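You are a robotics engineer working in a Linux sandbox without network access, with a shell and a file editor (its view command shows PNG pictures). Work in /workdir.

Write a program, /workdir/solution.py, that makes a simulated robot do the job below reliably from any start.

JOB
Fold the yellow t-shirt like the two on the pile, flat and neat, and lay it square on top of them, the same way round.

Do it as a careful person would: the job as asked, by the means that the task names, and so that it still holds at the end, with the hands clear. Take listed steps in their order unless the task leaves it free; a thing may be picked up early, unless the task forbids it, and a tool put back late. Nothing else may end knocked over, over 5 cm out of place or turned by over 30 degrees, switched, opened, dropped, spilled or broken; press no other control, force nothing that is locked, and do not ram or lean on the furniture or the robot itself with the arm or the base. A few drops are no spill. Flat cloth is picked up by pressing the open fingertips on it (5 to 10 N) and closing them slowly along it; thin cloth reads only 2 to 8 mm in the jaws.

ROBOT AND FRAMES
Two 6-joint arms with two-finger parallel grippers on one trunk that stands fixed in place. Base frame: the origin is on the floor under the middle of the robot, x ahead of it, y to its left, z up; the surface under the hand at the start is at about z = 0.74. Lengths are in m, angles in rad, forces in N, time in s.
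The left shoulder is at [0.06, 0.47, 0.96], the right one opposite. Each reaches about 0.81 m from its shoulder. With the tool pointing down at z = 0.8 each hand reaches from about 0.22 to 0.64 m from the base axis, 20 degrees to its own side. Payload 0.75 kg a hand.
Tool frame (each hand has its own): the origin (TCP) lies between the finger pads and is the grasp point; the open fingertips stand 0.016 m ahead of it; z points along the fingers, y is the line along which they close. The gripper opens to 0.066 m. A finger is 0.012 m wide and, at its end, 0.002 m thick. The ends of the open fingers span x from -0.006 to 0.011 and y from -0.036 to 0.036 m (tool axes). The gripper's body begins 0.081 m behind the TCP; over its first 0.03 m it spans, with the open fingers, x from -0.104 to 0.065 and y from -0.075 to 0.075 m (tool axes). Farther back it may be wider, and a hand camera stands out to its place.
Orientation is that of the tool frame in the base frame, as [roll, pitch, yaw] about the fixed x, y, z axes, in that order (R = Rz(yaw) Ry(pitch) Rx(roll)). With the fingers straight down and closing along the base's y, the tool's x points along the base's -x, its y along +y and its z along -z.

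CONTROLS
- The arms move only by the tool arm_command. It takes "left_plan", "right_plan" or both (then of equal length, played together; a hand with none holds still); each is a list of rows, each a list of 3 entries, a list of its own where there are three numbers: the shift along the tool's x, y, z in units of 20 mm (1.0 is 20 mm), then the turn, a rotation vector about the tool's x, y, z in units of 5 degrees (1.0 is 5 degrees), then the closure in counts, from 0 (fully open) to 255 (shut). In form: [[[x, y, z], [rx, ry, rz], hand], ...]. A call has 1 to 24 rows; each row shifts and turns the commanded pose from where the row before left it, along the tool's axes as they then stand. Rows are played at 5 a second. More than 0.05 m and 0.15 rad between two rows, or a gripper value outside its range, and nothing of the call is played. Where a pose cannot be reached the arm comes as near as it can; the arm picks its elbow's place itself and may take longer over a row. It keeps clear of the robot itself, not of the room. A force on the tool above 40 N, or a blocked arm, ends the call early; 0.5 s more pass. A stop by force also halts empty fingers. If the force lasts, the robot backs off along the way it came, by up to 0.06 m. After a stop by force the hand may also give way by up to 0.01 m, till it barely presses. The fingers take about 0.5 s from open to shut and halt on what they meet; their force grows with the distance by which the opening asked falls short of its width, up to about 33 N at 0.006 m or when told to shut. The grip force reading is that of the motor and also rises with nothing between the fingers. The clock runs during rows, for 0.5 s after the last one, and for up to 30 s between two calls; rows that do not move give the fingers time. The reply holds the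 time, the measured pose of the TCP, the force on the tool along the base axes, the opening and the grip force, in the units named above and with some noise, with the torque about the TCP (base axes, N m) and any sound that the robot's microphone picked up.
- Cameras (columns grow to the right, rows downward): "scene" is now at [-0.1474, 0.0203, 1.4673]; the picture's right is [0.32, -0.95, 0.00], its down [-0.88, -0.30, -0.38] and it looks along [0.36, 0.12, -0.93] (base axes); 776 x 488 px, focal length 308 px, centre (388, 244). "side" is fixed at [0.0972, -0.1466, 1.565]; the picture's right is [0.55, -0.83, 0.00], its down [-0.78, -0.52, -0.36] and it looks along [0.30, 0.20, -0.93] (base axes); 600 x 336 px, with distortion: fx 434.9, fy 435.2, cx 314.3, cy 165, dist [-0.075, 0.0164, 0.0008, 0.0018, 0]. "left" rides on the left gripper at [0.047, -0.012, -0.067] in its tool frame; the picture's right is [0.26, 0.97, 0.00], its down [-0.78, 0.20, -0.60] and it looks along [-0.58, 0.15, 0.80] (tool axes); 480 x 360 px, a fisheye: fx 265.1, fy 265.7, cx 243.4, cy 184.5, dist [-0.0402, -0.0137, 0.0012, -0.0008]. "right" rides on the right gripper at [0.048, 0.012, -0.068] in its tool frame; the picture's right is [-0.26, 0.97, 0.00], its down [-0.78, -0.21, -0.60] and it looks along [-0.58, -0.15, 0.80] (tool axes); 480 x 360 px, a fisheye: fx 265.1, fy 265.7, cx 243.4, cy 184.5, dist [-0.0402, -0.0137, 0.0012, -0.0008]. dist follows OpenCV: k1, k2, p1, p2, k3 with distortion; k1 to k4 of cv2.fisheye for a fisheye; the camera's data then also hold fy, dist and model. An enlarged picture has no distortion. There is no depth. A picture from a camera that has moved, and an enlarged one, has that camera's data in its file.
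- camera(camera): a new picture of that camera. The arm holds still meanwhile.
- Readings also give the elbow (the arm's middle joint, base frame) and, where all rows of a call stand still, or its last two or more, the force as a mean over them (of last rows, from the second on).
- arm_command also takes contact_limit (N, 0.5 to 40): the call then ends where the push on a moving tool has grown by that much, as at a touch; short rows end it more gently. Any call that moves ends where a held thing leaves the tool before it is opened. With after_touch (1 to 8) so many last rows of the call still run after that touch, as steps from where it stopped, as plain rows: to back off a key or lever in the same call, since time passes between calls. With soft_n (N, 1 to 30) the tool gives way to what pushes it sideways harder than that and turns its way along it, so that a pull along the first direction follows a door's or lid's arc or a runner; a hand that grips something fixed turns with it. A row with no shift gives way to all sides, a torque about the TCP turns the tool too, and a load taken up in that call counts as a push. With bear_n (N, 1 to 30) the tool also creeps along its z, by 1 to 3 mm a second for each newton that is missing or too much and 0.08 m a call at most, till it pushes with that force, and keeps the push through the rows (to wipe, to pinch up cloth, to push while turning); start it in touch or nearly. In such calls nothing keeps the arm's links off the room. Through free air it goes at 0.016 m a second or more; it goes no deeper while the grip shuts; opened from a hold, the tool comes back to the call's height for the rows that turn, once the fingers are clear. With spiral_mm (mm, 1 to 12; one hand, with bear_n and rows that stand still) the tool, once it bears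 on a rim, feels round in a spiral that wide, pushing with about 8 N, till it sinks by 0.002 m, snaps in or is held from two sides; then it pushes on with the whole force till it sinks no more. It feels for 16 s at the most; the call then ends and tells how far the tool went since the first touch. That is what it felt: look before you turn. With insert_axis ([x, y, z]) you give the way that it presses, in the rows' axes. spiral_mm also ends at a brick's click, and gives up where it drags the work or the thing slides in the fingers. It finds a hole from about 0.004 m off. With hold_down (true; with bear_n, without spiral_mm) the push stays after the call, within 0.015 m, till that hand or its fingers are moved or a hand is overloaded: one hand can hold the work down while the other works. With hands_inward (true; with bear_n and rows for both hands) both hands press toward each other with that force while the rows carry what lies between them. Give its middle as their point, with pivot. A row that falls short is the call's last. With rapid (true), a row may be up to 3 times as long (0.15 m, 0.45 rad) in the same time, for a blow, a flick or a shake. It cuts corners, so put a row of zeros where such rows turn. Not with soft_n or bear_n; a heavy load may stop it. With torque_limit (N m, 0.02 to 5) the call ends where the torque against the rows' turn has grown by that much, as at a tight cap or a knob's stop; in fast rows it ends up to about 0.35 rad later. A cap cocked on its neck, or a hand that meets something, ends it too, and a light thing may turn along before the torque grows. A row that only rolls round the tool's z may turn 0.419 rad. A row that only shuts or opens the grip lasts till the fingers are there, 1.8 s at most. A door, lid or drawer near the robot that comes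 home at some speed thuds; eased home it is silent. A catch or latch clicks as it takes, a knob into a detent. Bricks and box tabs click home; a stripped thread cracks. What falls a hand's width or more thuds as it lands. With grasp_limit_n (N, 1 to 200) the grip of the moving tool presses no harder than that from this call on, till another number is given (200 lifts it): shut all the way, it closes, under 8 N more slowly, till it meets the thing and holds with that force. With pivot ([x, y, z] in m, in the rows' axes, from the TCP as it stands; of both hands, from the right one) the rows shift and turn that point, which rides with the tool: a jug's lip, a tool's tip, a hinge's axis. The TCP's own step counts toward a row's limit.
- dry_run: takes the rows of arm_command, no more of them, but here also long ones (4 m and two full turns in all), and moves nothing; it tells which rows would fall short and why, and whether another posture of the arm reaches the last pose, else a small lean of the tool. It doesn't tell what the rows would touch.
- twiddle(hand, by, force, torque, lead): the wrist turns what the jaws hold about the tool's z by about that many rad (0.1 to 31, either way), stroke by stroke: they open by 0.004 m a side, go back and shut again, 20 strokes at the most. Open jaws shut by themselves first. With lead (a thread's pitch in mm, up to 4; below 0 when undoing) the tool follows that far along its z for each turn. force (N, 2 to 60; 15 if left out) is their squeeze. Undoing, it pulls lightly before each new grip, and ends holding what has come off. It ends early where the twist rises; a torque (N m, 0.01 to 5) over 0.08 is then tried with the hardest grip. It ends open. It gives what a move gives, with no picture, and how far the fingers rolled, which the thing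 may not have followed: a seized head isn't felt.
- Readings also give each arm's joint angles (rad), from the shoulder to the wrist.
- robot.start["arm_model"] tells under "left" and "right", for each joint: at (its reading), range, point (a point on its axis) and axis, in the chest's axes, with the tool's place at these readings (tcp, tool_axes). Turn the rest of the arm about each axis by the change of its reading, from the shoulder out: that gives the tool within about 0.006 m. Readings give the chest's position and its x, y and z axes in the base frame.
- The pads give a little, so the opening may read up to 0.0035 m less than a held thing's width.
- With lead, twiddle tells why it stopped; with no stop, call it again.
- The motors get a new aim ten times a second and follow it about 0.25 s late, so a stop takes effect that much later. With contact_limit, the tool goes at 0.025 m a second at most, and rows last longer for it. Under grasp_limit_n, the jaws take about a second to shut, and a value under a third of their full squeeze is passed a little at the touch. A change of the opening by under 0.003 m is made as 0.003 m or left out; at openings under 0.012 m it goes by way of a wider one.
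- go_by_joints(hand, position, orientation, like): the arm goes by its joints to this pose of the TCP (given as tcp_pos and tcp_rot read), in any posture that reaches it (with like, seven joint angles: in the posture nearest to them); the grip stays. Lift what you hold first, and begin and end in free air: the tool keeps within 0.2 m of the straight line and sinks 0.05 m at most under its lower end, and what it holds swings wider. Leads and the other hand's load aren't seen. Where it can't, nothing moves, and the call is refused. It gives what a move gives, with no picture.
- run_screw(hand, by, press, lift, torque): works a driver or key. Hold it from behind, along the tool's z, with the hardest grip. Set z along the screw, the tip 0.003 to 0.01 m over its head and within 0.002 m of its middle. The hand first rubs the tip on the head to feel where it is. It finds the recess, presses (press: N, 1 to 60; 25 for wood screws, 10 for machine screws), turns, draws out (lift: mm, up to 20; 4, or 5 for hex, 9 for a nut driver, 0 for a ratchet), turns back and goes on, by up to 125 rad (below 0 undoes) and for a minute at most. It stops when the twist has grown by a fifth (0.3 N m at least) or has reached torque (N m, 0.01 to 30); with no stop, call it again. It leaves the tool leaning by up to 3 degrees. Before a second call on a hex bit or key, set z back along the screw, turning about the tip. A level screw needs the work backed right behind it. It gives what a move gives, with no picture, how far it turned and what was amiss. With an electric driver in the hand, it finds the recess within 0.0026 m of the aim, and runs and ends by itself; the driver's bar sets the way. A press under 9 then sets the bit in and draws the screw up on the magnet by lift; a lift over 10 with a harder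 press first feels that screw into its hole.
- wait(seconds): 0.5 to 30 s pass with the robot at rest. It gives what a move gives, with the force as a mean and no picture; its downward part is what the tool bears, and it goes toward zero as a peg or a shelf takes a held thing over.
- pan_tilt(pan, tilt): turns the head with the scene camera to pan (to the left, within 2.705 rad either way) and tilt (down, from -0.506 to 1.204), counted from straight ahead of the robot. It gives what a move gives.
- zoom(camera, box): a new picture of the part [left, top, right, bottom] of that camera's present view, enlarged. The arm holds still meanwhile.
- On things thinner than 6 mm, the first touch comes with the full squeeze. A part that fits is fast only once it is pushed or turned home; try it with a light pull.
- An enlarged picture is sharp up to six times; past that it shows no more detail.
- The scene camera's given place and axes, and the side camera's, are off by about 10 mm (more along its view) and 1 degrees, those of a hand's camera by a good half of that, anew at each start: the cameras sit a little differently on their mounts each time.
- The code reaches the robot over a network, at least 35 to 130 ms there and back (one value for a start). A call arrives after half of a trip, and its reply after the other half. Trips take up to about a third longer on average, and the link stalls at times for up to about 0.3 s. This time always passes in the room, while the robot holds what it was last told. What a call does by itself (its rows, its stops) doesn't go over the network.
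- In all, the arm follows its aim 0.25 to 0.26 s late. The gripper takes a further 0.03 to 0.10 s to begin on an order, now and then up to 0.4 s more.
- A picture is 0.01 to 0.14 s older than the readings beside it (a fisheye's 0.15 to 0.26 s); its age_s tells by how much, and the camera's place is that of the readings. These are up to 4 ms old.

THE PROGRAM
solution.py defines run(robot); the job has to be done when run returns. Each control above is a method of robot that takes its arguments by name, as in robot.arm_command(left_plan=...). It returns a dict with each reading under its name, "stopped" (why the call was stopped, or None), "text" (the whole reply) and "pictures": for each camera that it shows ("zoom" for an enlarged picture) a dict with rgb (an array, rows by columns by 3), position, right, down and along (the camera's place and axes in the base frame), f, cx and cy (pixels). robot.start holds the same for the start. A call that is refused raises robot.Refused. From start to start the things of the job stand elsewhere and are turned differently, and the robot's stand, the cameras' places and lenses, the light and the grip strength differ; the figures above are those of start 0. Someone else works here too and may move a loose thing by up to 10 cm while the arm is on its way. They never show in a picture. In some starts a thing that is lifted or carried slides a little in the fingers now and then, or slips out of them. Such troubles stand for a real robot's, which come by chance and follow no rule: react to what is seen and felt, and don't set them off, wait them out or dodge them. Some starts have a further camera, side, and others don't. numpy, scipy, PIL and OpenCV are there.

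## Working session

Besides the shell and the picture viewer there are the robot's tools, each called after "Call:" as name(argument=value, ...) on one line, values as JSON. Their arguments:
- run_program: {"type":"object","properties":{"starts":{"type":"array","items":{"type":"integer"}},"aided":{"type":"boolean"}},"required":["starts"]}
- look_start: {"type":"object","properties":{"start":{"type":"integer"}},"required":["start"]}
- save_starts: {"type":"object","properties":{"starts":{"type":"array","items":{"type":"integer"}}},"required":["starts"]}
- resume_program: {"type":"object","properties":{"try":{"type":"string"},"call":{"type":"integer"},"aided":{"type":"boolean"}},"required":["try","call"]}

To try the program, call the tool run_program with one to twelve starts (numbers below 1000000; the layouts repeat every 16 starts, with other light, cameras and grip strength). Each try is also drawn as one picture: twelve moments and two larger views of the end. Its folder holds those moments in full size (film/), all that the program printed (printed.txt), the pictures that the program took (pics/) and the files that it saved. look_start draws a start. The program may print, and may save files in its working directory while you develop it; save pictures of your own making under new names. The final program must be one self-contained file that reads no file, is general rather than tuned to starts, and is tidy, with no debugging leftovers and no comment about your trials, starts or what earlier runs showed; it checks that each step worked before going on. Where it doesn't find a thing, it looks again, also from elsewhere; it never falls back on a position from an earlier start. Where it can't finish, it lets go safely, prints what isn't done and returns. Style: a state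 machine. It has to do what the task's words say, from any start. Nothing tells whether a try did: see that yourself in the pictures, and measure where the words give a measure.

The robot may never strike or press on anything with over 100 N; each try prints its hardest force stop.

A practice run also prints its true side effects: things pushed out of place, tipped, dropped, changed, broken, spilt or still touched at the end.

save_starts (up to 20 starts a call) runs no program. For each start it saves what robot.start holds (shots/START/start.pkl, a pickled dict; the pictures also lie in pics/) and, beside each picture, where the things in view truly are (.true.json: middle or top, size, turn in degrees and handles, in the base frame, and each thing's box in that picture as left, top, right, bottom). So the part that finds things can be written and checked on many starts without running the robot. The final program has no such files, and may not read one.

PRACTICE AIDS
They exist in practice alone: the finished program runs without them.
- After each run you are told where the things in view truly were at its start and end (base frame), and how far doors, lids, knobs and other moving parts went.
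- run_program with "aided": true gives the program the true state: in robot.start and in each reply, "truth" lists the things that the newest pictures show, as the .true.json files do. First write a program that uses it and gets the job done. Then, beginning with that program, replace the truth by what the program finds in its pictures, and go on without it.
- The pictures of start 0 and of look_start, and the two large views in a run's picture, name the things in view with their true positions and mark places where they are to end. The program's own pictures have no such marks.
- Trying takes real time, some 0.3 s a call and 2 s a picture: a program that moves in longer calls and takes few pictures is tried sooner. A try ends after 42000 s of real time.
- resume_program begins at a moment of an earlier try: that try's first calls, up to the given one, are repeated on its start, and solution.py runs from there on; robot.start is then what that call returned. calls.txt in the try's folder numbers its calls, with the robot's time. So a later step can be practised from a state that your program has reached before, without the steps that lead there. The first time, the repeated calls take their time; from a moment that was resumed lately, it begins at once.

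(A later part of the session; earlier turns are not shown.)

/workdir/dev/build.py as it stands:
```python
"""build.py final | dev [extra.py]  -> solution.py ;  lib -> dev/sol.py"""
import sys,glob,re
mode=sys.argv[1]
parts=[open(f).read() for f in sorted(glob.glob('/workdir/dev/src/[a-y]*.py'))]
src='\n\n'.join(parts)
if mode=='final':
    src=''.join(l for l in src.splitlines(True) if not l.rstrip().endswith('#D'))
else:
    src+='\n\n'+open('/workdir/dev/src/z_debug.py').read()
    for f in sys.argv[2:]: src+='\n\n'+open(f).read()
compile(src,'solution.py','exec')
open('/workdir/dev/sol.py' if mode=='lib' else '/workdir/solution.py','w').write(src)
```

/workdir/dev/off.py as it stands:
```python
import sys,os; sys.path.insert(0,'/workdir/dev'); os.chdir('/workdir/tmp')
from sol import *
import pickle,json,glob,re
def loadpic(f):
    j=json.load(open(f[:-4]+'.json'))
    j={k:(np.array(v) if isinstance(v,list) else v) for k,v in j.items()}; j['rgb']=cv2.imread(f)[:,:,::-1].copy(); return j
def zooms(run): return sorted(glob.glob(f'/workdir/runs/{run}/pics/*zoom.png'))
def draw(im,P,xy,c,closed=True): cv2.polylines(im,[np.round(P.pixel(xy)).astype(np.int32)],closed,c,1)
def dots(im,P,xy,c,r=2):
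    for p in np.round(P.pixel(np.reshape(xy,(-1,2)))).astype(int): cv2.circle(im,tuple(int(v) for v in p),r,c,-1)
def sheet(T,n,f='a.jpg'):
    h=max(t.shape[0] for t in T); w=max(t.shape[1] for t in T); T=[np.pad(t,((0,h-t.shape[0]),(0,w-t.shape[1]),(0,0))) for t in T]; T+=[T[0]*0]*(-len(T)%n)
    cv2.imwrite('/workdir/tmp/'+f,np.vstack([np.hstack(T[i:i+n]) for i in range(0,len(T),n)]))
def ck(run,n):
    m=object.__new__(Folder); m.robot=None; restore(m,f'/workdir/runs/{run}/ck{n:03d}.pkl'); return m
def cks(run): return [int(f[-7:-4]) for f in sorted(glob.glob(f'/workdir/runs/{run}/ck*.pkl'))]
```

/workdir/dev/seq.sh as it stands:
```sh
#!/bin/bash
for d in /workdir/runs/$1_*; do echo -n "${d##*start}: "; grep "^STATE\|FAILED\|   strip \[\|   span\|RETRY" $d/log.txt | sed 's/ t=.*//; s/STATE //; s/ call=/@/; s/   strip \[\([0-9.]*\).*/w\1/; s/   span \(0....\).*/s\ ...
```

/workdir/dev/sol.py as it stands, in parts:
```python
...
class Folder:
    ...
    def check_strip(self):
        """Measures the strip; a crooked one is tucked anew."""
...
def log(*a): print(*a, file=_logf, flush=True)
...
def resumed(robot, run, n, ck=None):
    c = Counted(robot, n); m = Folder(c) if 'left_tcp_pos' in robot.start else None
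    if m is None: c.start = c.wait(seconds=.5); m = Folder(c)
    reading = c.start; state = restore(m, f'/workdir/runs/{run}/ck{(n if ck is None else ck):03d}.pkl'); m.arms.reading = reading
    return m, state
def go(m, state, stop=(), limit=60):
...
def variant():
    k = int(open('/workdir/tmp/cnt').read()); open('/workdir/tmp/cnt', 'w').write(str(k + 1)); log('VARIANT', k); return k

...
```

```bash
cd /workdir; dev/seq.sh 054; cat dev/mock.py | head -120; ls dev
```

```text
140: assess@8 open_heap@12 R['right'] spread@24 s0.389 lay_open@32 assess@34 hang_by_crease@38 stretch_crease@42 s0.338 check_strip@48 w0.173 fetch_pile@52 check_strip@55 w0.172 take_strip@59 R['left', 'right'] R['right'] lay_on_pile@69 flatten@79 !a hand fell short of its way! recover@80 !a hand fell short of its way! recover@81 !a hand fell short of its way! recover@82 !a hand fell short of its way! recover@83 !a hand fell short of its way! recover@84 !a hand fell short of its way! recover@85 !a hand fell short of its way! recover@86 !a hand fell short of its way! recover@87 !a hand fell short of its way! recover@88 !a hand fell short of its way! recover@89 !a hand fell short of its way! 
141: assess@8 open_heap@12 spread@17 s0.390 lay_open@25 assess@27 hang_by_crease@31 stretch_crease@35 s0.350 check_strip@42 w0.173 hang_by_edge@46 R['right'] unfold_side@56 check_side@60 hang_by_crease@64 stretch_crease@68 s0.350 check_strip@75 w0.169 take_strip@79 lay_on_pile@83 flatten@93 check_pile@100 
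142: assess@8 open_heap@12 spread@16 s0.383 lay_open@24 assess@26 hang_by_sleeves@30 spread@34 s0.385 lay_open@38 assess@40 hang_by_crease@44 !the pile cannot be brought wit! recover@44 assess@48 hang_by_crease@52 !the pile cannot be brought wit! recover@52 assess@56 hang_by_crease@60 !the pile cannot be brought wit! recover@60 assess@64 hang_by_crease@68 !the pile cannot be brought wit! recover@68 assess@72 hang_by_crease@76 !the pile cannot be brought wit! recover@76 assess@80 hang_by_crease@84 !the pile cannot be brought wit! recover@84 assess@88 hang_by_crease@92 !the pile cannot be brought wit! recover@92 assess@96 hang_by_crease@100 !the pile cannot be brought wit! recover@100 
143: assess@8 open_heap@12 spread@16 s0.387 lay_open@24 assess@26 hang_by_crease@30 stretch_crease@34 s0.337 check_strip@40 w0.169 take_strip@44 lay_on_pile@48 flatten@58 check_pile@65 
144: assess@8 open_heap@12 R['right'] spread@19 s0.336 s0.337 recover@41 assess@46 open_heap@50 spread@55 s0.378 lay_open@62 assess@64 open_heap@68 spread@73 s0.386 lay_open@79 assess@81 open_heap@85 spread@89 s0.391 lay_open@93 assess@95 open_heap@99 spread@103 s0.388 lay_open@107 assess@109 open_heap@113 
145: assess@8 open_heap@12 spread@16 s0.387 lay_open@24 assess@26 hang_by_crease@30 stretch_crease@34 s0.338 check_strip@40 w0.157 hang_by_edge@44 unfold_side@48 check_side@52 hang_by_crease@56 hang_by_hem@56 R['left'] !the left hand holds no cloth! recover@69 assess@73 open_heap@77 spread@81 s0.377 lay_open@86 assess@88 hang_by_sleeves@92 spread@97 s0.387 lay_open@101 assess@103 open_heap@107 
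146: assess@10 open_heap@14 spread@18 s0.388 lay_open@26 assess@28 hang_by_crease@32 stretch_crease@36 s0.334 check_strip@42 w0.164 take_strip@46 lay_on_pile@50 flatten@60 check_pile@67 
147: assess@8 open_heap@12 spread@16 s0.388 lay_open@24 assess@26 hang_by_crease@30 stretch_crease@34 s0.335 check_strip@40 w0.159 hang_by_edge@44 unfold_side@48 check_side@52 hang_by_crease@56 stretch_crease@60 s0.338 check_strip@66 w0.167 take_strip@70 R['right'] lay_on_pile@80 flatten@90 check_pile@97 
148: assess@8 open_heap@12 spread@16 s0.386 lay_open@24 assess@26 hang_by_crease@30 stretch_crease@34 s0.345 check_strip@41 w0.159 hang_by_edge@45 unfold_side@49 check_side@53 hang_by_crease@57 hang_by_hem@57 !the fingers could not be shut! recover@63 assess@67 hang_by_hem@71 !the shirt lies out of reach! draw_in@71 recover@76 assess@83 open_heap@87 spread@93 s0.373 lay_open@99 assess@101 open_heap@105 
149: assess@8 open_heap@12 spread@16 s0.385 lay_open@24 assess@26 hang_by_crease@30 stretch_crease@34 s0.331 check_strip@40 w0.157 fetch_pile@44 check_strip@47 w0.157 take_strip@51 lay_on_pile@55 flatten@65 check_pile@72 return_pile@75 
150: assess@8 open_heap@12 spread@16 s0.388 lay_open@24 assess@26 hang_by_crease@30 stretch_crease@34 s0.338 check_strip@40 w0.17 take_strip@44 lay_on_pile@48 flatten@58 check_pile@65 
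151: assess@8 open_heap@12 spread@16 s0.385 lay_open@24 assess@26 hang_by_crease@30 stretch_crease@34 s0.322 check_strip@39 w0.187 hang_by_edge@43 unfold_side@47 check_side@51 assess@55 hang_by_hem@59 !the shirt lies out of reach! draw_in@59 recover@64 assess@71 open_heap@75 !stopped in row 3 (right hand):! recover@78 assess@82 open_heap@86 !stopped in row 3 (right hand):! recover@89 assess@93 open_heap@97 spread@102 s0.387 lay_open@107 assess@109 hang_by_sleeves@113 
"""kinematic mock: checks row limits, reach and python errors; the shirt is a polygon set by state"""
import sys; sys.path.insert(0,'/workdir/dev')
from off import *
import sol
HALF=np.array([(.025,.004),(.046,0),(.056,.011),(.14,.048),(.215,.1),(.18,.165),(.145,.165),(.145,.385)]); FOLD=np.array([(.025,.009),(.046,0),(.056,.013),(.07,.03),(.075,.385)])
CORN=np.vstack([HALF[:-1],[(.085,.385)]]); MIRROR=int(os.environ.get('MIRROR',0))
def shape(a,b): return np.vstack([a,b[::-1]*[-1,1]])
UPS=np.array([(.025,.009),(.046,0),(.056,.013),(.13,.035),(.215,.04),(.19,.11),(.145,.11),(.145,.31)])
CAM=dict(position=np.array([-.119,0,1.493]),right=np.array([0,-1.,0]),down=np.array([-.7513,0,-.66]),along=np.array([.66,0,-.7513]),f=308.,cx=388.,cy=244.)
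class Mock:
    class Refused(Exception): pass
    def __init__(s,n):
        s.table,s.pile,s.poly=pickle.load(open('layouts.pkl','rb'))[n]; s.h=.004; s.print=None; s.t=0
        s.p={h:np.array([.33,y,1.02]) for h,y in zip(HANDS,(.11,-.15))}; s.R={h:tool_rotation(0) for h in HANDS}; s.o={h:.066 for h in HANDS}; s.start=s.reply(); s.worst=1; s.gap=1; s.hit={}
    def reply(s,**k):
        r=dict(stopped=None,text='',time_s=round(s.t,1),**k)
        for h in HANDS: r.update({h+'_joint angles':[0]*7,h+'_tcp_pos':s.p[h].copy(),h+'_tcp_rot':s.R[h].as_euler('xyz'),h+'_opening':max(s.o[h],.003),h+'_ft_force':[0,0,0]})
        return r
    def pan_tilt(s,**k): return s.reply()
    def go_by_joints(s,**k): return s.reply()
    def wait(s,seconds): return s.reply()
    def arm_command(s,**k):
        plans={h:k[h+'_plan'] for h in HANDS if h+'_plan' in k}; n=len(list(plans.values())[0]); assert n<=24 and all(len(p)==n for p in plans.values()); s.t+=.2*n+.6; m=3 if k.get('rapid') else 1
        for i in range(n):
            for h,p in plans.items():
                d,w,g=p[i]; assert np.linalg.norm(d)*.02<=.05*m and np.linalg.norm(w)*np.radians(5)<=.15*m and 0<=g<=255,(d,w,g)
                s.p[h]=s.p[h]+s.R[h].apply(d)*.02; s.R[h]=s.R[h]*Rotation.from_rotvec(np.array(w)*np.radians(5)); s.o[h]=.066*(1-g/255)
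                s.worst=min(s.worst,reach_margin(h,s.tip(h),s.R[h]))
                H=hand_points(s.tip(h),s.R[h]); box=Box(s.pile,[1,0]).corners()
                for name,d in(('deck',np.minimum(DECK_X-H[:,0],DECK_Z-H[:,2]).max()),('table',(TABLE_Z-H[:,2]).max()),('pile',np.minimum(depth_in(box,H),TABLE_Z+.045-H[:,2]).max())):
                    if d>0: s.hit[name,s.state,h]=round(max(s.hit.get((name,s.state,h),0),d),3)
            s.gap=min(s.gap,hands_gap(*[(s.tip(h),s.R[h]) for h in HANDS]))
        return s.reply()
    def tip(s,h): return s.p[h]+s.R[h].apply(FINGERTIP)
    def render(s,c):
        c=dict(c,rgb=np.full((488,776,3),(70,50,45),np.uint8)); v=View(c)
        def fill(P,col): cv2.fillPoly(c['rgb'],[np.round(v.pixel(P)*16).astype(np.int32)],col,cv2.LINE_AA,4)
        fill([at(p,0) for p in s.table],(200,155,110)); fill([at(p,.03) for p in s.pile],(90,125,175)); B=Box(s.pile,[-1,0]).frame; fill([at(B.world([.04*np.cos(a),-.085+.04*np.sin(a)]),.03) for a in np.linspace(0,np.pi,9)],(70,100,150)); fill([at(p,s.h) for p in s.poly],(215,180,55))
        if s.print is not None: fill([at(s.print+.02*heading(a),s.h) for a in range(6)],(50,60,130))
        for h in HANDS:
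            if s.o[h]<.001 and s.state=='survey': fill(s.tip(h)+s.R[h].apply([[0,0,0],[0,.04,-.07],[0,-.04,-.07]]),(40,40,40))
        return c
    def camera(s,camera): return s.reply(pictures={'scene':s.render(CAM)})
    def zoom(s,camera,box):
        k=min(776/(box[2]-box[0]),488/(box[3]-box[1])); return s.reply(pictures={'zoom':s.render(dict(CAM,f=308*k,cx=388+(388-(box[0]+box[2])/2)*k,cy=244+(244-(box[1]+box[3])/2)*k))})
def play(n):
    r=Mock(n); r.state=None; seq=[]
    def ck(m,state):
        prev,new=r.state,state.__name__; r.state=m.state_name=new; seq.append(new); log('STATE',new,r.t)
        if new=='recover': raise KeyboardInterrupt
        if new=='tuck_sides': m.span=.35
        if prev=='lay_open':
            f=Frame(m.spot.world([0,.06]),-m.spot.v); H=HALF.copy(); H[-1,1]=.27
            r.poly=f.world(shape(H,H)); r.print=None if MIRROR else f.world([0,.08])
        if prev=='hang_by_hem': r.poly=m.spot.world(shape(HALF,HALF)); r.print=m.spot.world([0,.08])
        if prev=='stretch_crease': r.f=m.spot; r.poly=r.f.world(shape(FOLD,FOLD)); r.print=r.f.world([0,.08])
        if new=='fetch_pile': r.home=r.pile; r.pile=r.pile+fetching_shift(m.table,m.pile); print('  shift',fetching_shift(m.table,m.pile))
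        if prev=='lay_on_pile': r.poly=r.pile; r.h=.05; r.print=r.pile.mean(0)
    push=Folder.push_pile
    def pushing(m,goal):
        push(m,goal)
        if r.state=='return_pile': r.pile=r.poly=r.home; r.print=r.pile.mean(0)
    Folder.push_pile=pushing
    sol.checkpoint=ck; c=Counted(r)
    try: Folder(c).run()
    except KeyboardInterrupt: pass
    Folder.push_pile=push
    print(n,f't={r.t:.0f} reach {r.worst:.4f} gap {r.gap:.3f}',' '.join(x[:6] for x in seq[5:]),r.hit, np.round(getattr(r,'f',Frame([0,0],[1,0])).origin,2),np.round(getattr(r,'f',Frame([0,0],[1,0])).v,2))
if __name__=='__main__':
    sol.keep=lambda *a,**k:None
    for a in sys.argv[1:]:
        if '=' in a: k,v=a.split('='); setattr(sol,k,eval(v) if v[0] in 'TF0123456789.' else v)
        else: open('log.txt','a').write(f'=== {a}\n'); play(int(a))
__pycache__
both.py
build.py
creases.py
ed.py
feet.py
film.py
hv.py
last.sh
layouts.py
lib0.py
mock.py
off.py
opens.py
pick.py
rows.py
seq.sh
shape.py
show.sh
sol.py
spots.py
src
src_012
src_013
src_019
src_020
src_025
src_026
src_032
src_038
src_039
src_042
src_053
stack.py
tables.py
x_cal.py
x_e.py
x_par.py
x_run.py
x_var.py
```

```bash
cd /workdir/dev; python3 build.py lib x_par.py && (cd ../tmp; rm -f log.txt; cd ../dev; timeout 550 python3 mock.py 1 2 3 5 7 12 2>&1 | tail -20); cat off.py; cat ed.py
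```

```text
Traceback (most recent call last):
  File "/workdir/dev/mock.py", line 73, in <module>
    else: open('log.txt','a').write(f'=== {a}\n'); play(int(a))
                                                   ~~~~^^^^^^^^
  File "/workdir/dev/mock.py", line 65, in play
    try: Folder(c).run()
         ~~~~~~~~~~~~~^^
  File "/workdir/dev/sol.py", line 1599, in run
    state = state()
  File "/workdir/dev/sol.py", line 1271, in open_heap
    self.pinch(self.for_both([end_grip(end, out, depth) for (end, out), depth in zip(ends, (0.01, 0.015))]))
    ~~~~~~~~~~^^^^^^^^^^^^^^^^^^^^^^^^^^^^^^^^^^^^^^^^^^^^^^^^^^^^^^^^^^^^^^^^^^^^^^^^^^^^^^^^^^^^^^^^^^^^^^
  File "/workdir/dev/sol.py", line 1132, in pinch
    log("   roll", *[f"{h} {np.degrees(self.arms.measured(h).rot.apply([0, 1, 0])[2] * np.sign(self.arms.measured(h).rot.apply([0, 1, 0])[:2] @ grips[h].across)):.1f} T{self.arms.reading[h + '_ft_torque']}" for h in shifts])  #D
                                                                                                                                                                         ~~~~~~~~~~~~~~~~~^^^^^^^^^^^^^^^^^^
KeyError: 'left_ft_torque'
import sys,os; sys.path.insert(0,'/workdir/dev'); os.chdir('/workdir/tmp')
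from sol import *
import pickle,json,glob,re
def loadpic(f):
    j=json.load(open(f[:-4]+'.json'))
    j={k:(np.array(v) if isinstance(v,list) else v) for k,v in j.items()}; j['rgb']=cv2.imread(f)[:,:,::-1].copy(); return j
def zooms(run): return sorted(glob.glob(f'/workdir/runs/{run}/pics/*zoom.png'))
def draw(im,P,xy,c,closed=True): cv2.polylines(im,[np.round(P.pixel(xy)).astype(np.int32)],closed,c,1)
def dots(im,P,xy,c,r=2):
    for p in np.round(P.pixel(np.reshape(xy,(-1,2)))).astype(int): cv2.circle(im,tuple(int(v) for v in p),r,c,-1)
def sheet(T,n,f='a.jpg'):
    h=max(t.shape[0] for t in T); w=max(t.shape[1] for t in T); T=[np.pad(t,((0,h-t.shape[0]),(0,w-t.shape[1]),(0,0))) for t in T]; T+=[T[0]*0]*(-len(T)%n)
    cv2.imwrite('/workdir/tmp/'+f,np.vstack([np.hstack(T[i:i+n]) for i in range(0,len(T),n)]))
def ck(run,n):
    m=object.__new__(Folder); m.robot=None; restore(m,f'/workdir/runs/{run}/ck{n:03d}.pkl'); return m
def cks(run): return [int(f[-7:-4]) for f in sorted(glob.glob(f'/workdir/runs/{run}/ck*.pkl'))]
def sub(f,a,b,n=1):
    s=open(f).read(); assert s.count(a)>=1,(f,a); assert n==0 or s.count(a)==n,(f,a,s.count(a)); open(f,'w').write(s.replace(a,b))
def between(f,a,b,new):
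    s=open(f).read(); i=s.index(a); j=s.index(b,i); open(f,'w').write(s[:i]+new+s[j:])
A,B,C,D,P,M=['/workdir/dev/src/'+n+'.py' for n in('a_base','b_camera','c_scene','d_shirt','e_plan','f_machine')]
```

```bash
cd /workdir/dev; sed -i "s/h+'_ft_force':\[0,0,0\]/h+'_ft_force':[0,0,0],h+'_ft_torque':[0,0,0]/" mock.py; timeout 550 python3 mock.py 1 2 3 5 7 12 2>&1 | tail -20
cat > x_e.py <<'EOF'
def run(robot):
    k=variant(); G=globals()
    try:
        m,s=resumed(robot,'054_start142',12)
        go(m,s,('hang_by_crease',),70)
    except Exception:
        import traceback; log(traceback.format_exc())
EOF
echo 0 > ../tmp/cnt; cd ..; python3 dev/build.py dev dev/x_par.py dev/x_e.py
```

```text
  shift [-0.031  0.111]
The shirt lies folded on the pile.
1 t=140 reach 0.0001 gap -0.001 lay_op assess hang_b stretc tuck_s check_ fetch_ check_ take_s lay_on flatte check_ finish return finish {('pile', 'return_pile', 'right'): np.float64(0.012)} [0.65 0.06] [-1.  0.]
The shirt lies folded on the pile.
2 t=121 reach 0.0001 gap -0.005 lay_op assess hang_b stretc tuck_s check_ take_s lay_on flatte check_ finish {} [0.68 0.13] [-1.  0.]
The shirt lies folded on the pile.
3 t=117 reach 0.0000 gap -0.001 lay_op assess hang_b stretc tuck_s check_ take_s lay_on flatte check_ finish {} [0.65 0.11] [-1.  0.]
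  shift [0.001 0.055]
The shirt lies folded on the pile.
5 t=137 reach 0.0000 gap -0.001 lay_op assess hang_b stretc tuck_s check_ fetch_ check_ take_s lay_on flatte check_ finish return finish {('pile', 'return_pile', 'right'): np.float64(0.012)} [0.65 0.05] [-1.  0.]
  shift [0.021 0.269]
The shirt lies folded on the pile.
7 t=145 reach 0.0001 gap -0.002 lay_op assess hang_b stretc tuck_s check_ fetch_ check_ take_s lay_on flatte check_ finish return finish {('pile', 'return_pile', 'right'): np.float64(0.01)} [0.67 0.07] [-1.  0.]
  shift [-0.01   0.064]
The shirt lies folded on the pile.
12 t=139 reach 0.0000 gap -0.001 lay_op assess hang_b stretc tuck_s check_ fetch_ check_ take_s lay_on flatte check_ finish return finish {('pile', 'return_pile', 'right'): np.float64(0.012)} [0.65 0.11] [-1.  0.]
```

Call:
resume_program(try="054_start142", call=12)

```text
start 142: the program ran to its end; ended at 51 s after 29 calls; force stops 1, the hardest at 44 N; side effects: none; picture: runs/056_start142/film.png
truly, at the start (base frame, m): yellow t-shirt middle [0.432, -0.044, 0.763], its own corners (two of the hem, then the upper outer ends) [[0.341, -0.05, 0.742], [0.401, -0.119, 0.755], [0.471, -0.138, 0.753], [0.413, 0.062, 0.741]], the middle of its top edge [0.532, -0.095, 0.755], 23% lying open; folded blue t-shirt middle [0.449, -0.237, 0.77], turned -83.0 degrees; folded red t-shirt middle [0.454, -0.228, 0.75], turned -85.0 degrees
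truly, at the end (base frame, m): yellow t-shirt middle [0.472, 0.136, 0.748], its own corners (two of the hem, then the upper outer ends) [[0.331, 0.294, 0.742], [0.332, 0.018, 0.742], [0.463, -0.079, 0.748], [0.477, 0.34, 0.751]], the middle of its top edge [0.562, 0.124, 0.742], 61% lying open; folded blue t-shirt middle [0.449, -0.237, 0.77], turned -83.0 degrees; folded red t-shirt middle [0.454, -0.228, 0.75], turned -85.0 degrees
```

```bash
cd /workdir; cut -c1-250 runs/056_start142/log.txt | head -70
```

```text
VARIANT 0
STATE open_heap call=12 t=11.4 real=26
STATE draw_off_pile call=12 t=11.4 real=26
   pinch left meet [0.411 0.06 ] place [0.405 0.058] cost 0.22 fingers [ 0.116 -0.553 -0.825] y [ 0.979  0.205 -0.   ]
  . t=14.5 real=34 n=12 l:[0.403 0.055 0.786] lag[-2 -3  1] F[-6  6  3] o=40.0
  . t=15.8 real=47 n=3 l:[0.406 0.057 0.745] lag[-1 -3  7] F[-6  8 12] o=40.4
   roll left 0.0 T[0.04, 0.42, -0.34]
  . t=18.2 real=112 n=9 l:[0.411 0.061 0.76 ] lag[ -1  -1 -10] F[ 7 -6 -8] o=3.2
  . t=19.6 real=140 n=4 l:[0.402 0.148 0.754] lag[ 0 -1 -6] F[ 8 -6 -7] o=3.2
  . t=21.4 real=165 n=6 l:[0.395 0.172 0.832] lag[-4 -2 -8] F[ 0  0 -7] o=22.1
STATE assess call=18 t=21.4 real=165
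  . t=24.0 real=173 n=10 l:[0.238 0.498 1.   ] lag[ -2  -2 -10] F[ 1  1 -5] o=32.1 r:[ 0.238 -0.496  1.008] lag[-2  4 -2] F[ 0  0 -2] o=31.9
   pile ends [28.57  31.439 35.253 32.384] [0.746 0.819 1.645 0.791]
   pile ends [27.271 32.25  37.272 32.294] [0.751 0.794 1.739 0.716]
   hem 0.44 area 0.031 print False frame [ 0.7   -0.102] [-0.94  0.34]
STATE choose_opening call=22 t=24.0 real=177
   upper 0.33
STATE open_heap call=22 t=24.0 real=177
   pinch left meet [0.402 0.148] place [0.396 0.148] cost 0.27 fingers [ 0.095 -0.637 -0.765] y [0.989 0.147 0.   ] right meet [ 0.477 -0.049] place [ 0.482 -0.049] cost 0.51 fingers [ 0.029  0.294 -0.955] y [-0.995  0.098  0.   ]
  . t=28.3 real=188 n=14 l:[0.395 0.147 0.791] lag[-1  0  6] F[-4  3  4] o=40.0 r:[ 0.485 -0.049  0.791] lag[2 0 6] F[1 1 4] o=45.0
  . t=29.6 real=208 n=3 l:[0.396 0.147 0.745] lag[ 0 -1  7] F[-9 10 14] o=40.9 r:[ 0.485 -0.047  0.745] lag[4 2 7] F[ 0 -1  6] o=45.0
   roll left 0.0 T[0.29, 0.23, -0.14] right 0.4 T[-0.18, 0.17, 0.07]
  . t=31.2 real=233 n=9 l:[0.396 0.145 0.745] lag[ -7  -3 -25] F[2 0 0] o=30.0 r:[ 0.483 -0.045  0.745] lag[  8   4 -25] F[-4 -3  2] o=27.8
   TEXT ['time_s: 31.2', 'stops so far: 1, the hardest at 44 N', 'stopped in row 5 (left hand): the force on the tool passed its limit at 44 N (the readings are from after the stop); the commanded pose is now the measured one']
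  . t=33.6 real=279 n=9 l:[0.399 0.148 0.762] lag[-4  0 -8] F[ 5 -4 -9] o=3.4 r:[ 0.473 -0.05   0.759] lag[ -2  -2 -11] F[12 11 -6] o=3.2
STATE spread call=27 t=33.6 real=279
   spot [0.51 0.14] [1. 0.]
  . t=35.2 real=313 n=3 l:[0.398 0.15  0.861] lag[-4  1 -9] F[ 0 -1 -7] o=3.4 r:[ 0.472 -0.052  0.856] lag[ -3  -3 -14] F[ 3  1 -6] o=3.0
  . t=37.2 real=354 n=7 l:[0.26  0.262 1.075] lag[ 0  2 -5] F[ 2 -1 -5] o=3.4 r:[0.261 0.018 1.071] lag[ 1 -2 -9] F[-1 -1 -5] o=3.0
  . t=38.0 real=372 n=1 l:[0.262 0.274 1.08 ] lag[ 2 -1  0] F[ 6 -5  2] o=3.4 r:[0.262 0.006 1.073] lag[ 2  1 -7] F[ 7 15  6] o=3.0
  . t=38.8 real=391 n=1 l:[0.261 0.29  1.08 ] lag[1 0 0] F[ 5 -4  2] o=3.4 r:[ 0.262 -0.01   1.073] lag[ 2  0 -7] F[ 7 14  6] o=3.0
  . t=39.6 real=407 n=1 l:[0.262 0.305 1.082] lag[2 0 2] F[ 6 -5  3] o=3.4 r:[ 0.261 -0.024  1.074] lag[ 1  1 -6] F[ 6 13  5] o=3.0
  . t=40.5 real=421 n=1 l:[0.262 0.32  1.08 ] lag[2 0 0] F[ 6 -3  3] o=3.4 r:[ 0.261 -0.04   1.073] lag[ 1  0 -7] F[ 6 13  5] o=3.0
  . t=41.3 real=437 n=1 l:[0.262 0.336 1.081] lag[2 1 1] F[ 7 -3  3] o=3.4 r:[ 0.26  -0.054  1.074] lag[ 0  1 -6] F[ 7 12  5] o=3.0
   span 0.390667843249782 0.39
STATE lay_open call=35 t=41.3 real=439
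  . t=45.6 real=505 n=18 l:[0.472 0.335 0.755] lag[-3  0 -5] F[10 -2 -6] o=3.4 r:[ 0.474 -0.058  0.753] lag[-1 -3 -7] F[13 12 -7] o=3.0
  . t=47.5 real=526 n=6 l:[0.47  0.359 0.832] lag[-5 -1 -8] F[ 0  0 -6] o=22.3 r:[ 0.471 -0.082  0.826] lag[ -4  -2 -14] F[ 2  2 -7] o=22.1
STATE assess call=37 t=47.5 real=526
  . t=50.7 real=531 n=13 l:[0.237 0.498 1.007] lag[-3 -2 -3] F[ 1  0 -4] o=32.4 r:[ 0.241 -0.502  1.004] lag[ 1 -2 -6] F[ 2  0 -4] o=31.9
   pile ends [28.01  30.98  34.837 31.867] [0.768 0.817 1.632 0.782]
   pile ends [27.242 32.146 36.841 31.936] [0.741 0.792 1.747 0.72 ]
   hem 0.88 area 0.071 print True frame [0.715 0.139] [-1.     0.006]
   collar 0.0084 at [0.015 0.142] [-1.     0.006]
STATE hang_by_crease call=41 t=50.7 real=536
```

View /workdir/runs/056_start142/mont0.jpg

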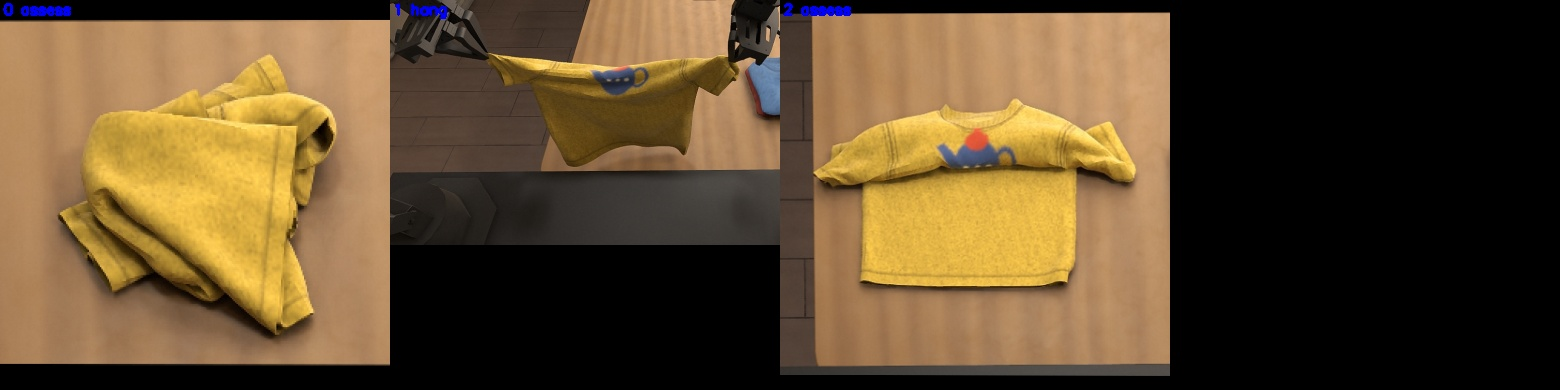

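```bash
cd /workdir; cat > dev/x_e.py <<'EOF'
def run(robot):
    k=variant(); G=globals()
    try:
        m,s=resumed(robot,*[('054_start151',30),('054_start140',38),('054_start145',30)][k])
        go(m,s,('take_strip','fetch_pile','hang_by_edge'),70)
    except Exception:
        import traceback; log(traceback.format_exc())
EOF
echo 0 > tmp/cnt; python3 dev/build.py dev dev/x_par.py dev/x_e.py
```

```text
(no output)
```

Call:
resume_program(try="054_start151", call=30)

```text
start 151: the program ran to its end; ended at 71 s after 17 calls; force stops 0; side effects: none; picture: runs/057_start151/film.png
truly, at the start (base frame, m): yellow t-shirt middle [0.396, -0.179, 0.763], its own corners (two of the hem, then the upper outer ends) [[0.31, -0.211, 0.742], [0.388, -0.259, 0.755], [0.463, -0.259, 0.752], [0.348, -0.083, 0.741]], the middle of its top edge [0.507, -0.198, 0.755], 24% lying open; folded blue t-shirt middle [0.415, -0.45, 0.77], turned -96.0 degrees; folded red t-shirt middle [0.42, -0.445, 0.75], turned -99.0 degrees
truly, at the end (base frame, m): yellow t-shirt middle [0.51, 0.089, 0.749], its own corners (two of the hem, then the upper outer ends) [[0.328, 0.092, 0.742], [0.31, 0.037, 0.742], [0.569, 0.098, 0.741], [0.593, 0.06, 0.762]], the middle of its top edge [0.678, 0.083, 0.742], 51% lying open; folded blue t-shirt middle [0.415, -0.45, 0.77], turned -96.0 degrees; folded red t-shirt middle [0.42, -0.445, 0.75], turned -99.0 degrees
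```

Call:
resume_program(try="054_start140", call=38)

```text
start 140: the program ran to its end; ended at 86 s after 22 calls; force stops 2, the hardest at 41 N; side effects: none; picture: runs/058_start140/film.png
truly, at the start (base frame, m): yellow t-shirt middle [0.398, 0.009, 0.763], its own corners (two of the hem, then the upper outer ends) [[0.308, 0.024, 0.742], [0.352, -0.057, 0.755], [0.418, -0.093, 0.752], [0.403, 0.117, 0.741]], the middle of its top edge [0.486, -0.062, 0.755], 24% lying open; folded blue t-shirt middle [0.447, -0.284, 0.77], turned -83.0 degrees; folded red t-shirt middle [0.452, -0.275, 0.75], turned -85.0 degrees
truly, at the end (base frame, m): yellow t-shirt middle [0.455, 0.088, 0.748], its own corners (two of the hem, then the upper outer ends) [[0.261, 0.115, 0.742], [0.247, 0.04, 0.742], [0.526, 0.141, 0.75], [0.55, 0.031, 0.741]], the middle of its top edge [0.631, 0.084, 0.742], 49% lying open; folded blue t-shirt middle [0.447, -0.284, 0.77], turned -83.0 degrees; folded red t-shirt middle [0.452, -0.275, 0.75], turned -85.0 degrees
```

Call:
resume_program(try="054_start145", call=30)

```text
start 145: the program ran to its end; ended at 65 s after 14 calls; force stops 0; side effects: none; picture: runs/059_start145/film.png
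truly, at the start (base frame, m): yellow t-shirt middle [0.421, -0.038, 0.763], its own corners (two of the hem, then the upper outer ends) [[0.33, -0.032, 0.742], [0.38, -0.108, 0.755], [0.449, -0.139, 0.752], [0.416, 0.069, 0.741]], the middle of its top edge [0.514, -0.102, 0.755], 23% lying open; folded blue t-shirt middle [0.505, -0.319, 0.77], turned -74.0 degrees; folded red t-shirt middle [0.509, -0.309, 0.75], turned -77.0 degrees
truly, at the end (base frame, m): yellow t-shirt middle [0.463, 0.055, 0.748], its own corners (two of the hem, then the upper outer ends) [[0.252, 0.089, 0.742], [0.277, 0.033, 0.741], [0.569, 0.079, 0.741], [0.544, -0.014, 0.747]], the middle of its top edge [0.64, 0.079, 0.742], 51% lying open; folded blue t-shirt middle [0.505, -0.319, 0.77], turned -74.0 degrees; folded red t-shirt middle [0.509, -0.309, 0.75], turned -77.0 degrees
```

```bash
cd /workdir; for d in 057_start151 058_start140 059_start145; do echo == $d; grep -v "pile ends\|  option" runs/$d/log.txt | cut -c1-230 | head -48; done
```

```text
== 057_start151
VARIANT 0
STATE hang_by_crease call=30 t=38.4 real=303
   pinch left meet [0.569 0.077] place [0.569 0.071] cost 0.26 fingers [ 0.479 -0.029 -0.878] y [0.06  0.998 0.   ] right meet [0.349 0.097] place [0.351 0.091] cost 0.86 fingers [ 0.633  0.122 -0.765] y [-0.189  0.982  0.   ]
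  . t=43.2 real=313 n=17 l:[0.566 0.07  0.791] lag[-3 -1  6] F[-3  3  3] o=41.7 r:[0.351 0.085 0.782] lag[ 1 -6 -3] F[ -5 -16   4] o=41.7
  . t=44.5 real=325 n=3 l:[0.568 0.069 0.746] lag[-3 -3  8] F[-11   9   8] o=41.7 r:[0.354 0.094 0.745] lag[ 4 -2  7] F[ -5 -14  11] o=41.7
   roll left 0.6 T[0.21, 0.23, 0.19] right 0.5 T[-0.07, 0.06, -0.19]
  . t=47.0 real=366 n=9 l:[0.567 0.078 0.757] lag[ -3  -1 -13] F[ 14 -13  -7] o=3.9 r:[0.352 0.094 0.751] lag[  3  -8 -19] F[ 6 20 -9] o=2.3
   RETRY ['right']
  . t=49.9 real=411 n=9 r:[0.353 0.092 0.745] lag[  3  -4 -11] F[ 6 18 -3] o=41.7
  . t=50.7 real=426 n=1 r:[0.354 0.091 0.745] lag[  4  -5 -11] F[ 6 18 -4] o=41.7
  . t=51.9 real=447 n=3 r:[0.355 0.094 0.744] lag[ 3 -1  6] F[-3 -9 10] o=41.7
   roll right -2.9 T[-0.22, 0.03, -0.22]
  . t=54.4 real=491 n=9 r:[0.354 0.093 0.75 ] lag[  3  -8 -20] F[ 6 17 -9] o=3.1
STATE stretch_crease call=38 t=54.4 real=491
  . t=55.4 real=508 n=2 l:[0.565 0.079 0.803] lag[ -6   1 -17] F[ 2 -1 -6] o=3.9 r:[0.353 0.092 0.795] lag[  2  -9 -25] F[ 0  1 -6] o=3.1
  . t=57.9 real=545 n=8 l:[0.623 0.136 1.052] lag[ -1  -4 -18] F[ 20 -16   6] o=3.9 r:[0.31  0.136 1.043] lag[ 10  -4 -27] F[ 1  0 -6] o=3.1
  . t=59.0 real=558 n=2 l:[0.628 0.132 1.053] lag[ -4  -8 -17] F[ 18 -15   7] o=3.9 r:[0.309 0.136 1.047] lag[ 17  -4 -23] F[ 9 26  6] o=3.1
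   span 0.31815757649121806 asked 0.339
STATE tuck_sides call=41 t=59.0 real=558
  . t=63.5 real=619 n=19 l:[0.619 0.136 0.748] lag[-13 -11 -12] F[ 16 -14  -5] o=3.5 r:[0.305 0.129 0.755] lag[13 -9 -5] F[ -3 -20   3] o=3.1
  . t=65.4 real=646 n=6 l:[0.64  0.168 0.82 ] lag[ -6   0 -20] F[ 1 -1 -6] o=21.8 r:[0.278 0.153 0.815] lag[ -1  -6 -25] F[ 0 -3 -5] o=21.8
STATE check_strip call=43 t=65.4 real=646
  . t=70.0 real=655 n=20 l:[0.239 0.5   1.005] lag[-1  0 -5] F[ 1  1 -5] o=31.6 r:[ 0.237 -0.498  1.007] lag[-3  2 -3] F[-4  2 -5] o=32.0
   strip [0.163 0.368] [0.675 0.093] [-0.998 -0.07 ] ends 0.011 0.376
   edge [81. 82. 82. 81. 81. 80. 80. 81. 80. 81.]
   edge [79. 82. 83. 81. 79. 78. 77. 77. 76. 75.]
   strip collar 0.008356679937157224 [0.019 0.002] print [-0.011  0.088]
   bumps 0.002 off middle 0.007
   taper 0.011
STATE fetch_pile call=47 t=70.0 real=659
== 058_start140
VARIANT 1
STATE hang_by_crease call=38 t=47.7 real=458
   pinch left meet [0.565 0.067] place [0.566 0.073] cost 0.30 fingers [ 0.474 -0.069 -0.878] y [0.145 0.989 0.   ] right meet [0.348 0.077] place [0.348 0.083] cost 0.54 fingers [ 0.562  0.059 -0.825] y [-0.105  0.995  0.   ]
  . t=51.9 real=469 n=16 l:[0.566 0.076 0.781] lag[ 0  3 -4] F[-2  2  3] o=42.2 r:[0.347 0.082 0.788] lag[ 0 -1  3] F[ -5 -14   3] o=42.6
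  . t=53.1 real=482 n=3 l:[0.571 0.074 0.745] lag[4 3 7] F[-9  9 12] o=42.6 r:[0.349 0.085 0.747] lag[1 2 9] F[ -6 -13   9] o=42.2
   roll left 0.1 T[0.36, 0.21, 0.16] right 0.3 T[-0.14, 0.04, -0.12]
  . t=56.0 real=527 n=9 l:[0.564 0.073 0.747] lag[ -1   8 -23] F[ 15 -12  -7] o=3.8 r:[0.345 0.076 0.756] lag[ -3  -2 -14] F[ 6 18 -8] o=1.9
   RETRY ['right']
  . t=58.4 real=560 n=9 r:[0.349 0.082 0.748] lag[ 1 -2 -8] F[ 6 14 -6] o=42.2
  . t=59.1 real=572 n=1 r:[0.349 0.084 0.758] lag[1 0 2] F[ -4 -17   3] o=42.2
  . t=60.3 real=587 n=3 r:[0.35  0.086 0.748] lag[ 1  2 10] F[ -5 -14  10] o=41.6
   roll right -3.4 T[-0.16, 0.07, -0.13]
  . t=62.7 real=623 n=9 r:[0.348 0.076 0.755] lag[ -2  -2 -15] F[ 5 18 -8] o=1.9
   RETRY ['right']
  . t=65.1 real=659 n=9 r:[0.352 0.081 0.749] lag[ 2 -3 -7] F[ 6 18 -4] o=42.6
  . t=65.8 real=672 n=1 r:[0.35  0.08  0.747] lag[ 0 -4 -9] F[ 5 16  0] o=42.2
  . t=67.0 real=692 n=3 r:[0.351 0.084 0.747] lag[-1  0  9] F[ -4 -12  10] o=42.2
   roll right 3.6 T[-0.08, 0.05, -0.11]
  . t=69.4 real=731 n=9 r:[0.349 0.075 0.757] lag[ -3  -3 -13] F[ 5 15 -7] o=5.4
STATE stretch_crease call=50 t=69.4 real=731
  . t=70.3 real=747 n=2 l:[0.561 0.074 0.791] lag[ -5   9 -29] F[ 3 -2 -7] o=3.8 r:[0.349 0.073 0.804] lag[ -3  -5 -16] F[ 1  3 -7] o=5.4
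  . t=72.1 real=775 n=6 l:[0.604 0.048 1.046] lag[ -1  -2 -24] F[ 12 -12   3] o=3.8 r:[0.278 0.05  1.063] lag[-1  0 -7] F[ 1 -4 -4] o=5.4
  . t=73.3 real=794 n=3 l:[0.608 0.043 1.048] lag[ -4  -7 -22] F[ 14 -15   6] o=3.5 r:[0.278 0.049 1.058] lag[  5  -1 -12] F[ 7 22  4] o=5.4
  . t=74.5 real=814 n=3 l:[0.61  0.039 1.044] lag[ -9 -11 -26] F[ 16 -18   6] o=3.5 r:[0.277 0.047 1.058] lag[ 11  -3 -12] F[ 9 21  5] o=5.4
   span 0.3334140729751658 asked 0.35300000000000004
STATE tuck_sides call=54 t=74.5 real=814
  . t=79.4 real=887 n=21 l:[0.607 0.034 0.751] lag[-11  -9  -9] F[ 3 -6  1] o=3.5 r:[0.277 0.045 0.755] lag[11 -7 -5] F[ 9 14 -3] o=3.5
  . t=81.4 real=915 n=7 l:[0.629 0.031 0.809] lag[ -3   9 -31] F[ 3 -2 -6] o=21.8 r:[0.248 0.03  0.828] lag[ -4  -2 -12] F[ 0  3 -5] o=21.8
STATE check_strip call=56 t=81.4 real=915
  . t=85.7 real=922 n=18 l:[0.236 0.502 1.004] lag[-4  2 -6] F[ 2 -2 -5] o=31.7 r:[ 0.234 -0.502  1.007] lag[-6 -2 -3] F[-3  3 -5] o=31.7
   strip [0.159 0.381] [0.648 0.089] [-1.    -0.017] ends 0.018 0.392
   edge [68. 71. 72. 72. 74. 76. 78. 78. 79. 80.]
   edge [75. 75. 75. 75. 77. 79. 79. 81. 82. 80.]
   strip collar 0.009696164784894967 [-0.012  0.007] print [-0.005  0.103]
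   bumps 0.002 off middle 0.001
   taper 0.018
STATE fetch_pile call=60 t=85.7 real=926
== 059_start145
VARIANT 2
STATE hang_by_crease call=30 t=38.4 real=245
   pinch left meet [0.585 0.125] place [0.585 0.119] cost 0.28 fingers [ 0.388  0.03  -0.921] y [-0.076  0.997 -0.   ] right meet [0.346 0.102] place [0.348 0.097] cost 0.45 fingers [ 0.454  0.154 -0.878] y [-0.321  0.947  0.   ]
  . t=43.1 real=253 n=17 l:[0.585 0.116 0.793] lag[ 0 -3  8] F[-3  3  3] o=41.8 r:[0.35  0.094 0.785] lag[ 3 -2  0] F[ 0 -3  4] o=42.2
  . t=44.5 real=261 n=3 l:[0.581 0.119 0.743] lag[-4 -2  5] F[-10   8   4] o=41.8 r:[0.352 0.098 0.746] lag[6 0 8] F[ -4 -13  10] o=42.2
   roll left 0.3 T[0.07, 0.24, 0.09] right 0.3 T[-0.13, 0.11, -0.12]
  . t=47.0 real=295 n=9 l:[0.581 0.127 0.755] lag[ -4  -1 -15] F[ 18 -13  -7] o=3.0 r:[0.345 0.095 0.749] lag[  1  -9 -21] F[ 2  1 -7] o=3.7
STATE stretch_crease call=34 t=47.0 real=295
  . t=48.1 real=310 n=2 l:[0.58 0.13 0.8 ] lag[ -5   2 -20] F[ 2 -1 -7] o=3.0 r:[0.346 0.096 0.798] lag[  1  -8 -22] F[ 2  2 -6] o=3.7
  . t=50.0 real=334 n=6 l:[0.605 0.117 1.055] lag[  0  -3 -15] F[ 18 -14   6] o=3.0 r:[0.28  0.12  1.052] lag[  1   0 -18] F[ 4 24  7] o=3.7
  . t=51.2 real=348 n=2 l:[0.61  0.116 1.055] lag[ -2  -4 -15] F[13 -9  2] o=3.0 r:[0.28  0.12  1.052] lag[  7   0 -18] F[ 6 26  7] o=3.7
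  . t=52.3 real=365 n=2 l:[0.614 0.112 1.055] lag[ -4  -8 -15] F[ 20 -16   6] o=3.0 r:[0.278 0.116 1.066] lag[12 -4 -4] F[  0 -18  -8] o=3.7
   span 0.3368228550087419 asked 0.35300000000000004
STATE tuck_sides call=38 t=52.3 real=365
  . t=57.6 real=509 n=23 l:[0.609 0.121 0.746] lag[ -9  -6 -14] F[ 20 -15  -6] o=3.0 r:[0.275 0.113 0.758] lag[10 -5 -2] F[ -5 -21   2] o=3.7
  . t=59.6 real=545 n=7 l:[0.628 0.15  0.82 ] lag[ -4   2 -20] F[ 4 -2 -6] o=21.8 r:[0.251 0.136 0.822] lag[  0  -3 -18] F[ 8 24 -3] o=21.5
STATE check_strip call=40 t=59.6 real=545
  . t=64.1 real=555 n=19 l:[0.238 0.5   1.006] lag[-2  0 -4] F[ 1  0 -4] o=31.8 r:[ 0.24  -0.498  1.008] lag[ 0  2 -2] F[-3  2 -5] o=31.4
   strip [0.163 0.379] [0.657 0.058] [-1.     0.017] ends 0.008 0.387
   edge [80. 82. 81. 83. 82. 81. 80. 79. 78. 76.]
   edge [80. 79. 80. 80. 79. 81. 82. 81. 81. 80.]
   strip collar 0.011730414543567162 [-0.025  0.   ] print [-0.026  0.103]
   bumps 0.001 off middle 0.022
   taper 0.008
STATE hang_by_edge call=44 t=64.1 real=560
```

```bash
cd /workdir; python3 -c "
import cv2,numpy as np,glob
T=[]
for d in ('057_start151','058_start140','059_start145'):
    f=sorted(glob.glob(f'runs/{d}/v*check_strip.jpg'))[0]; im=cv2.imread(f); T.append(cv2.resize(im,(520,520)))
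cv2.imwrite('tmp/a.jpg',np.hstack(T))"
```

```text
(no output)
```

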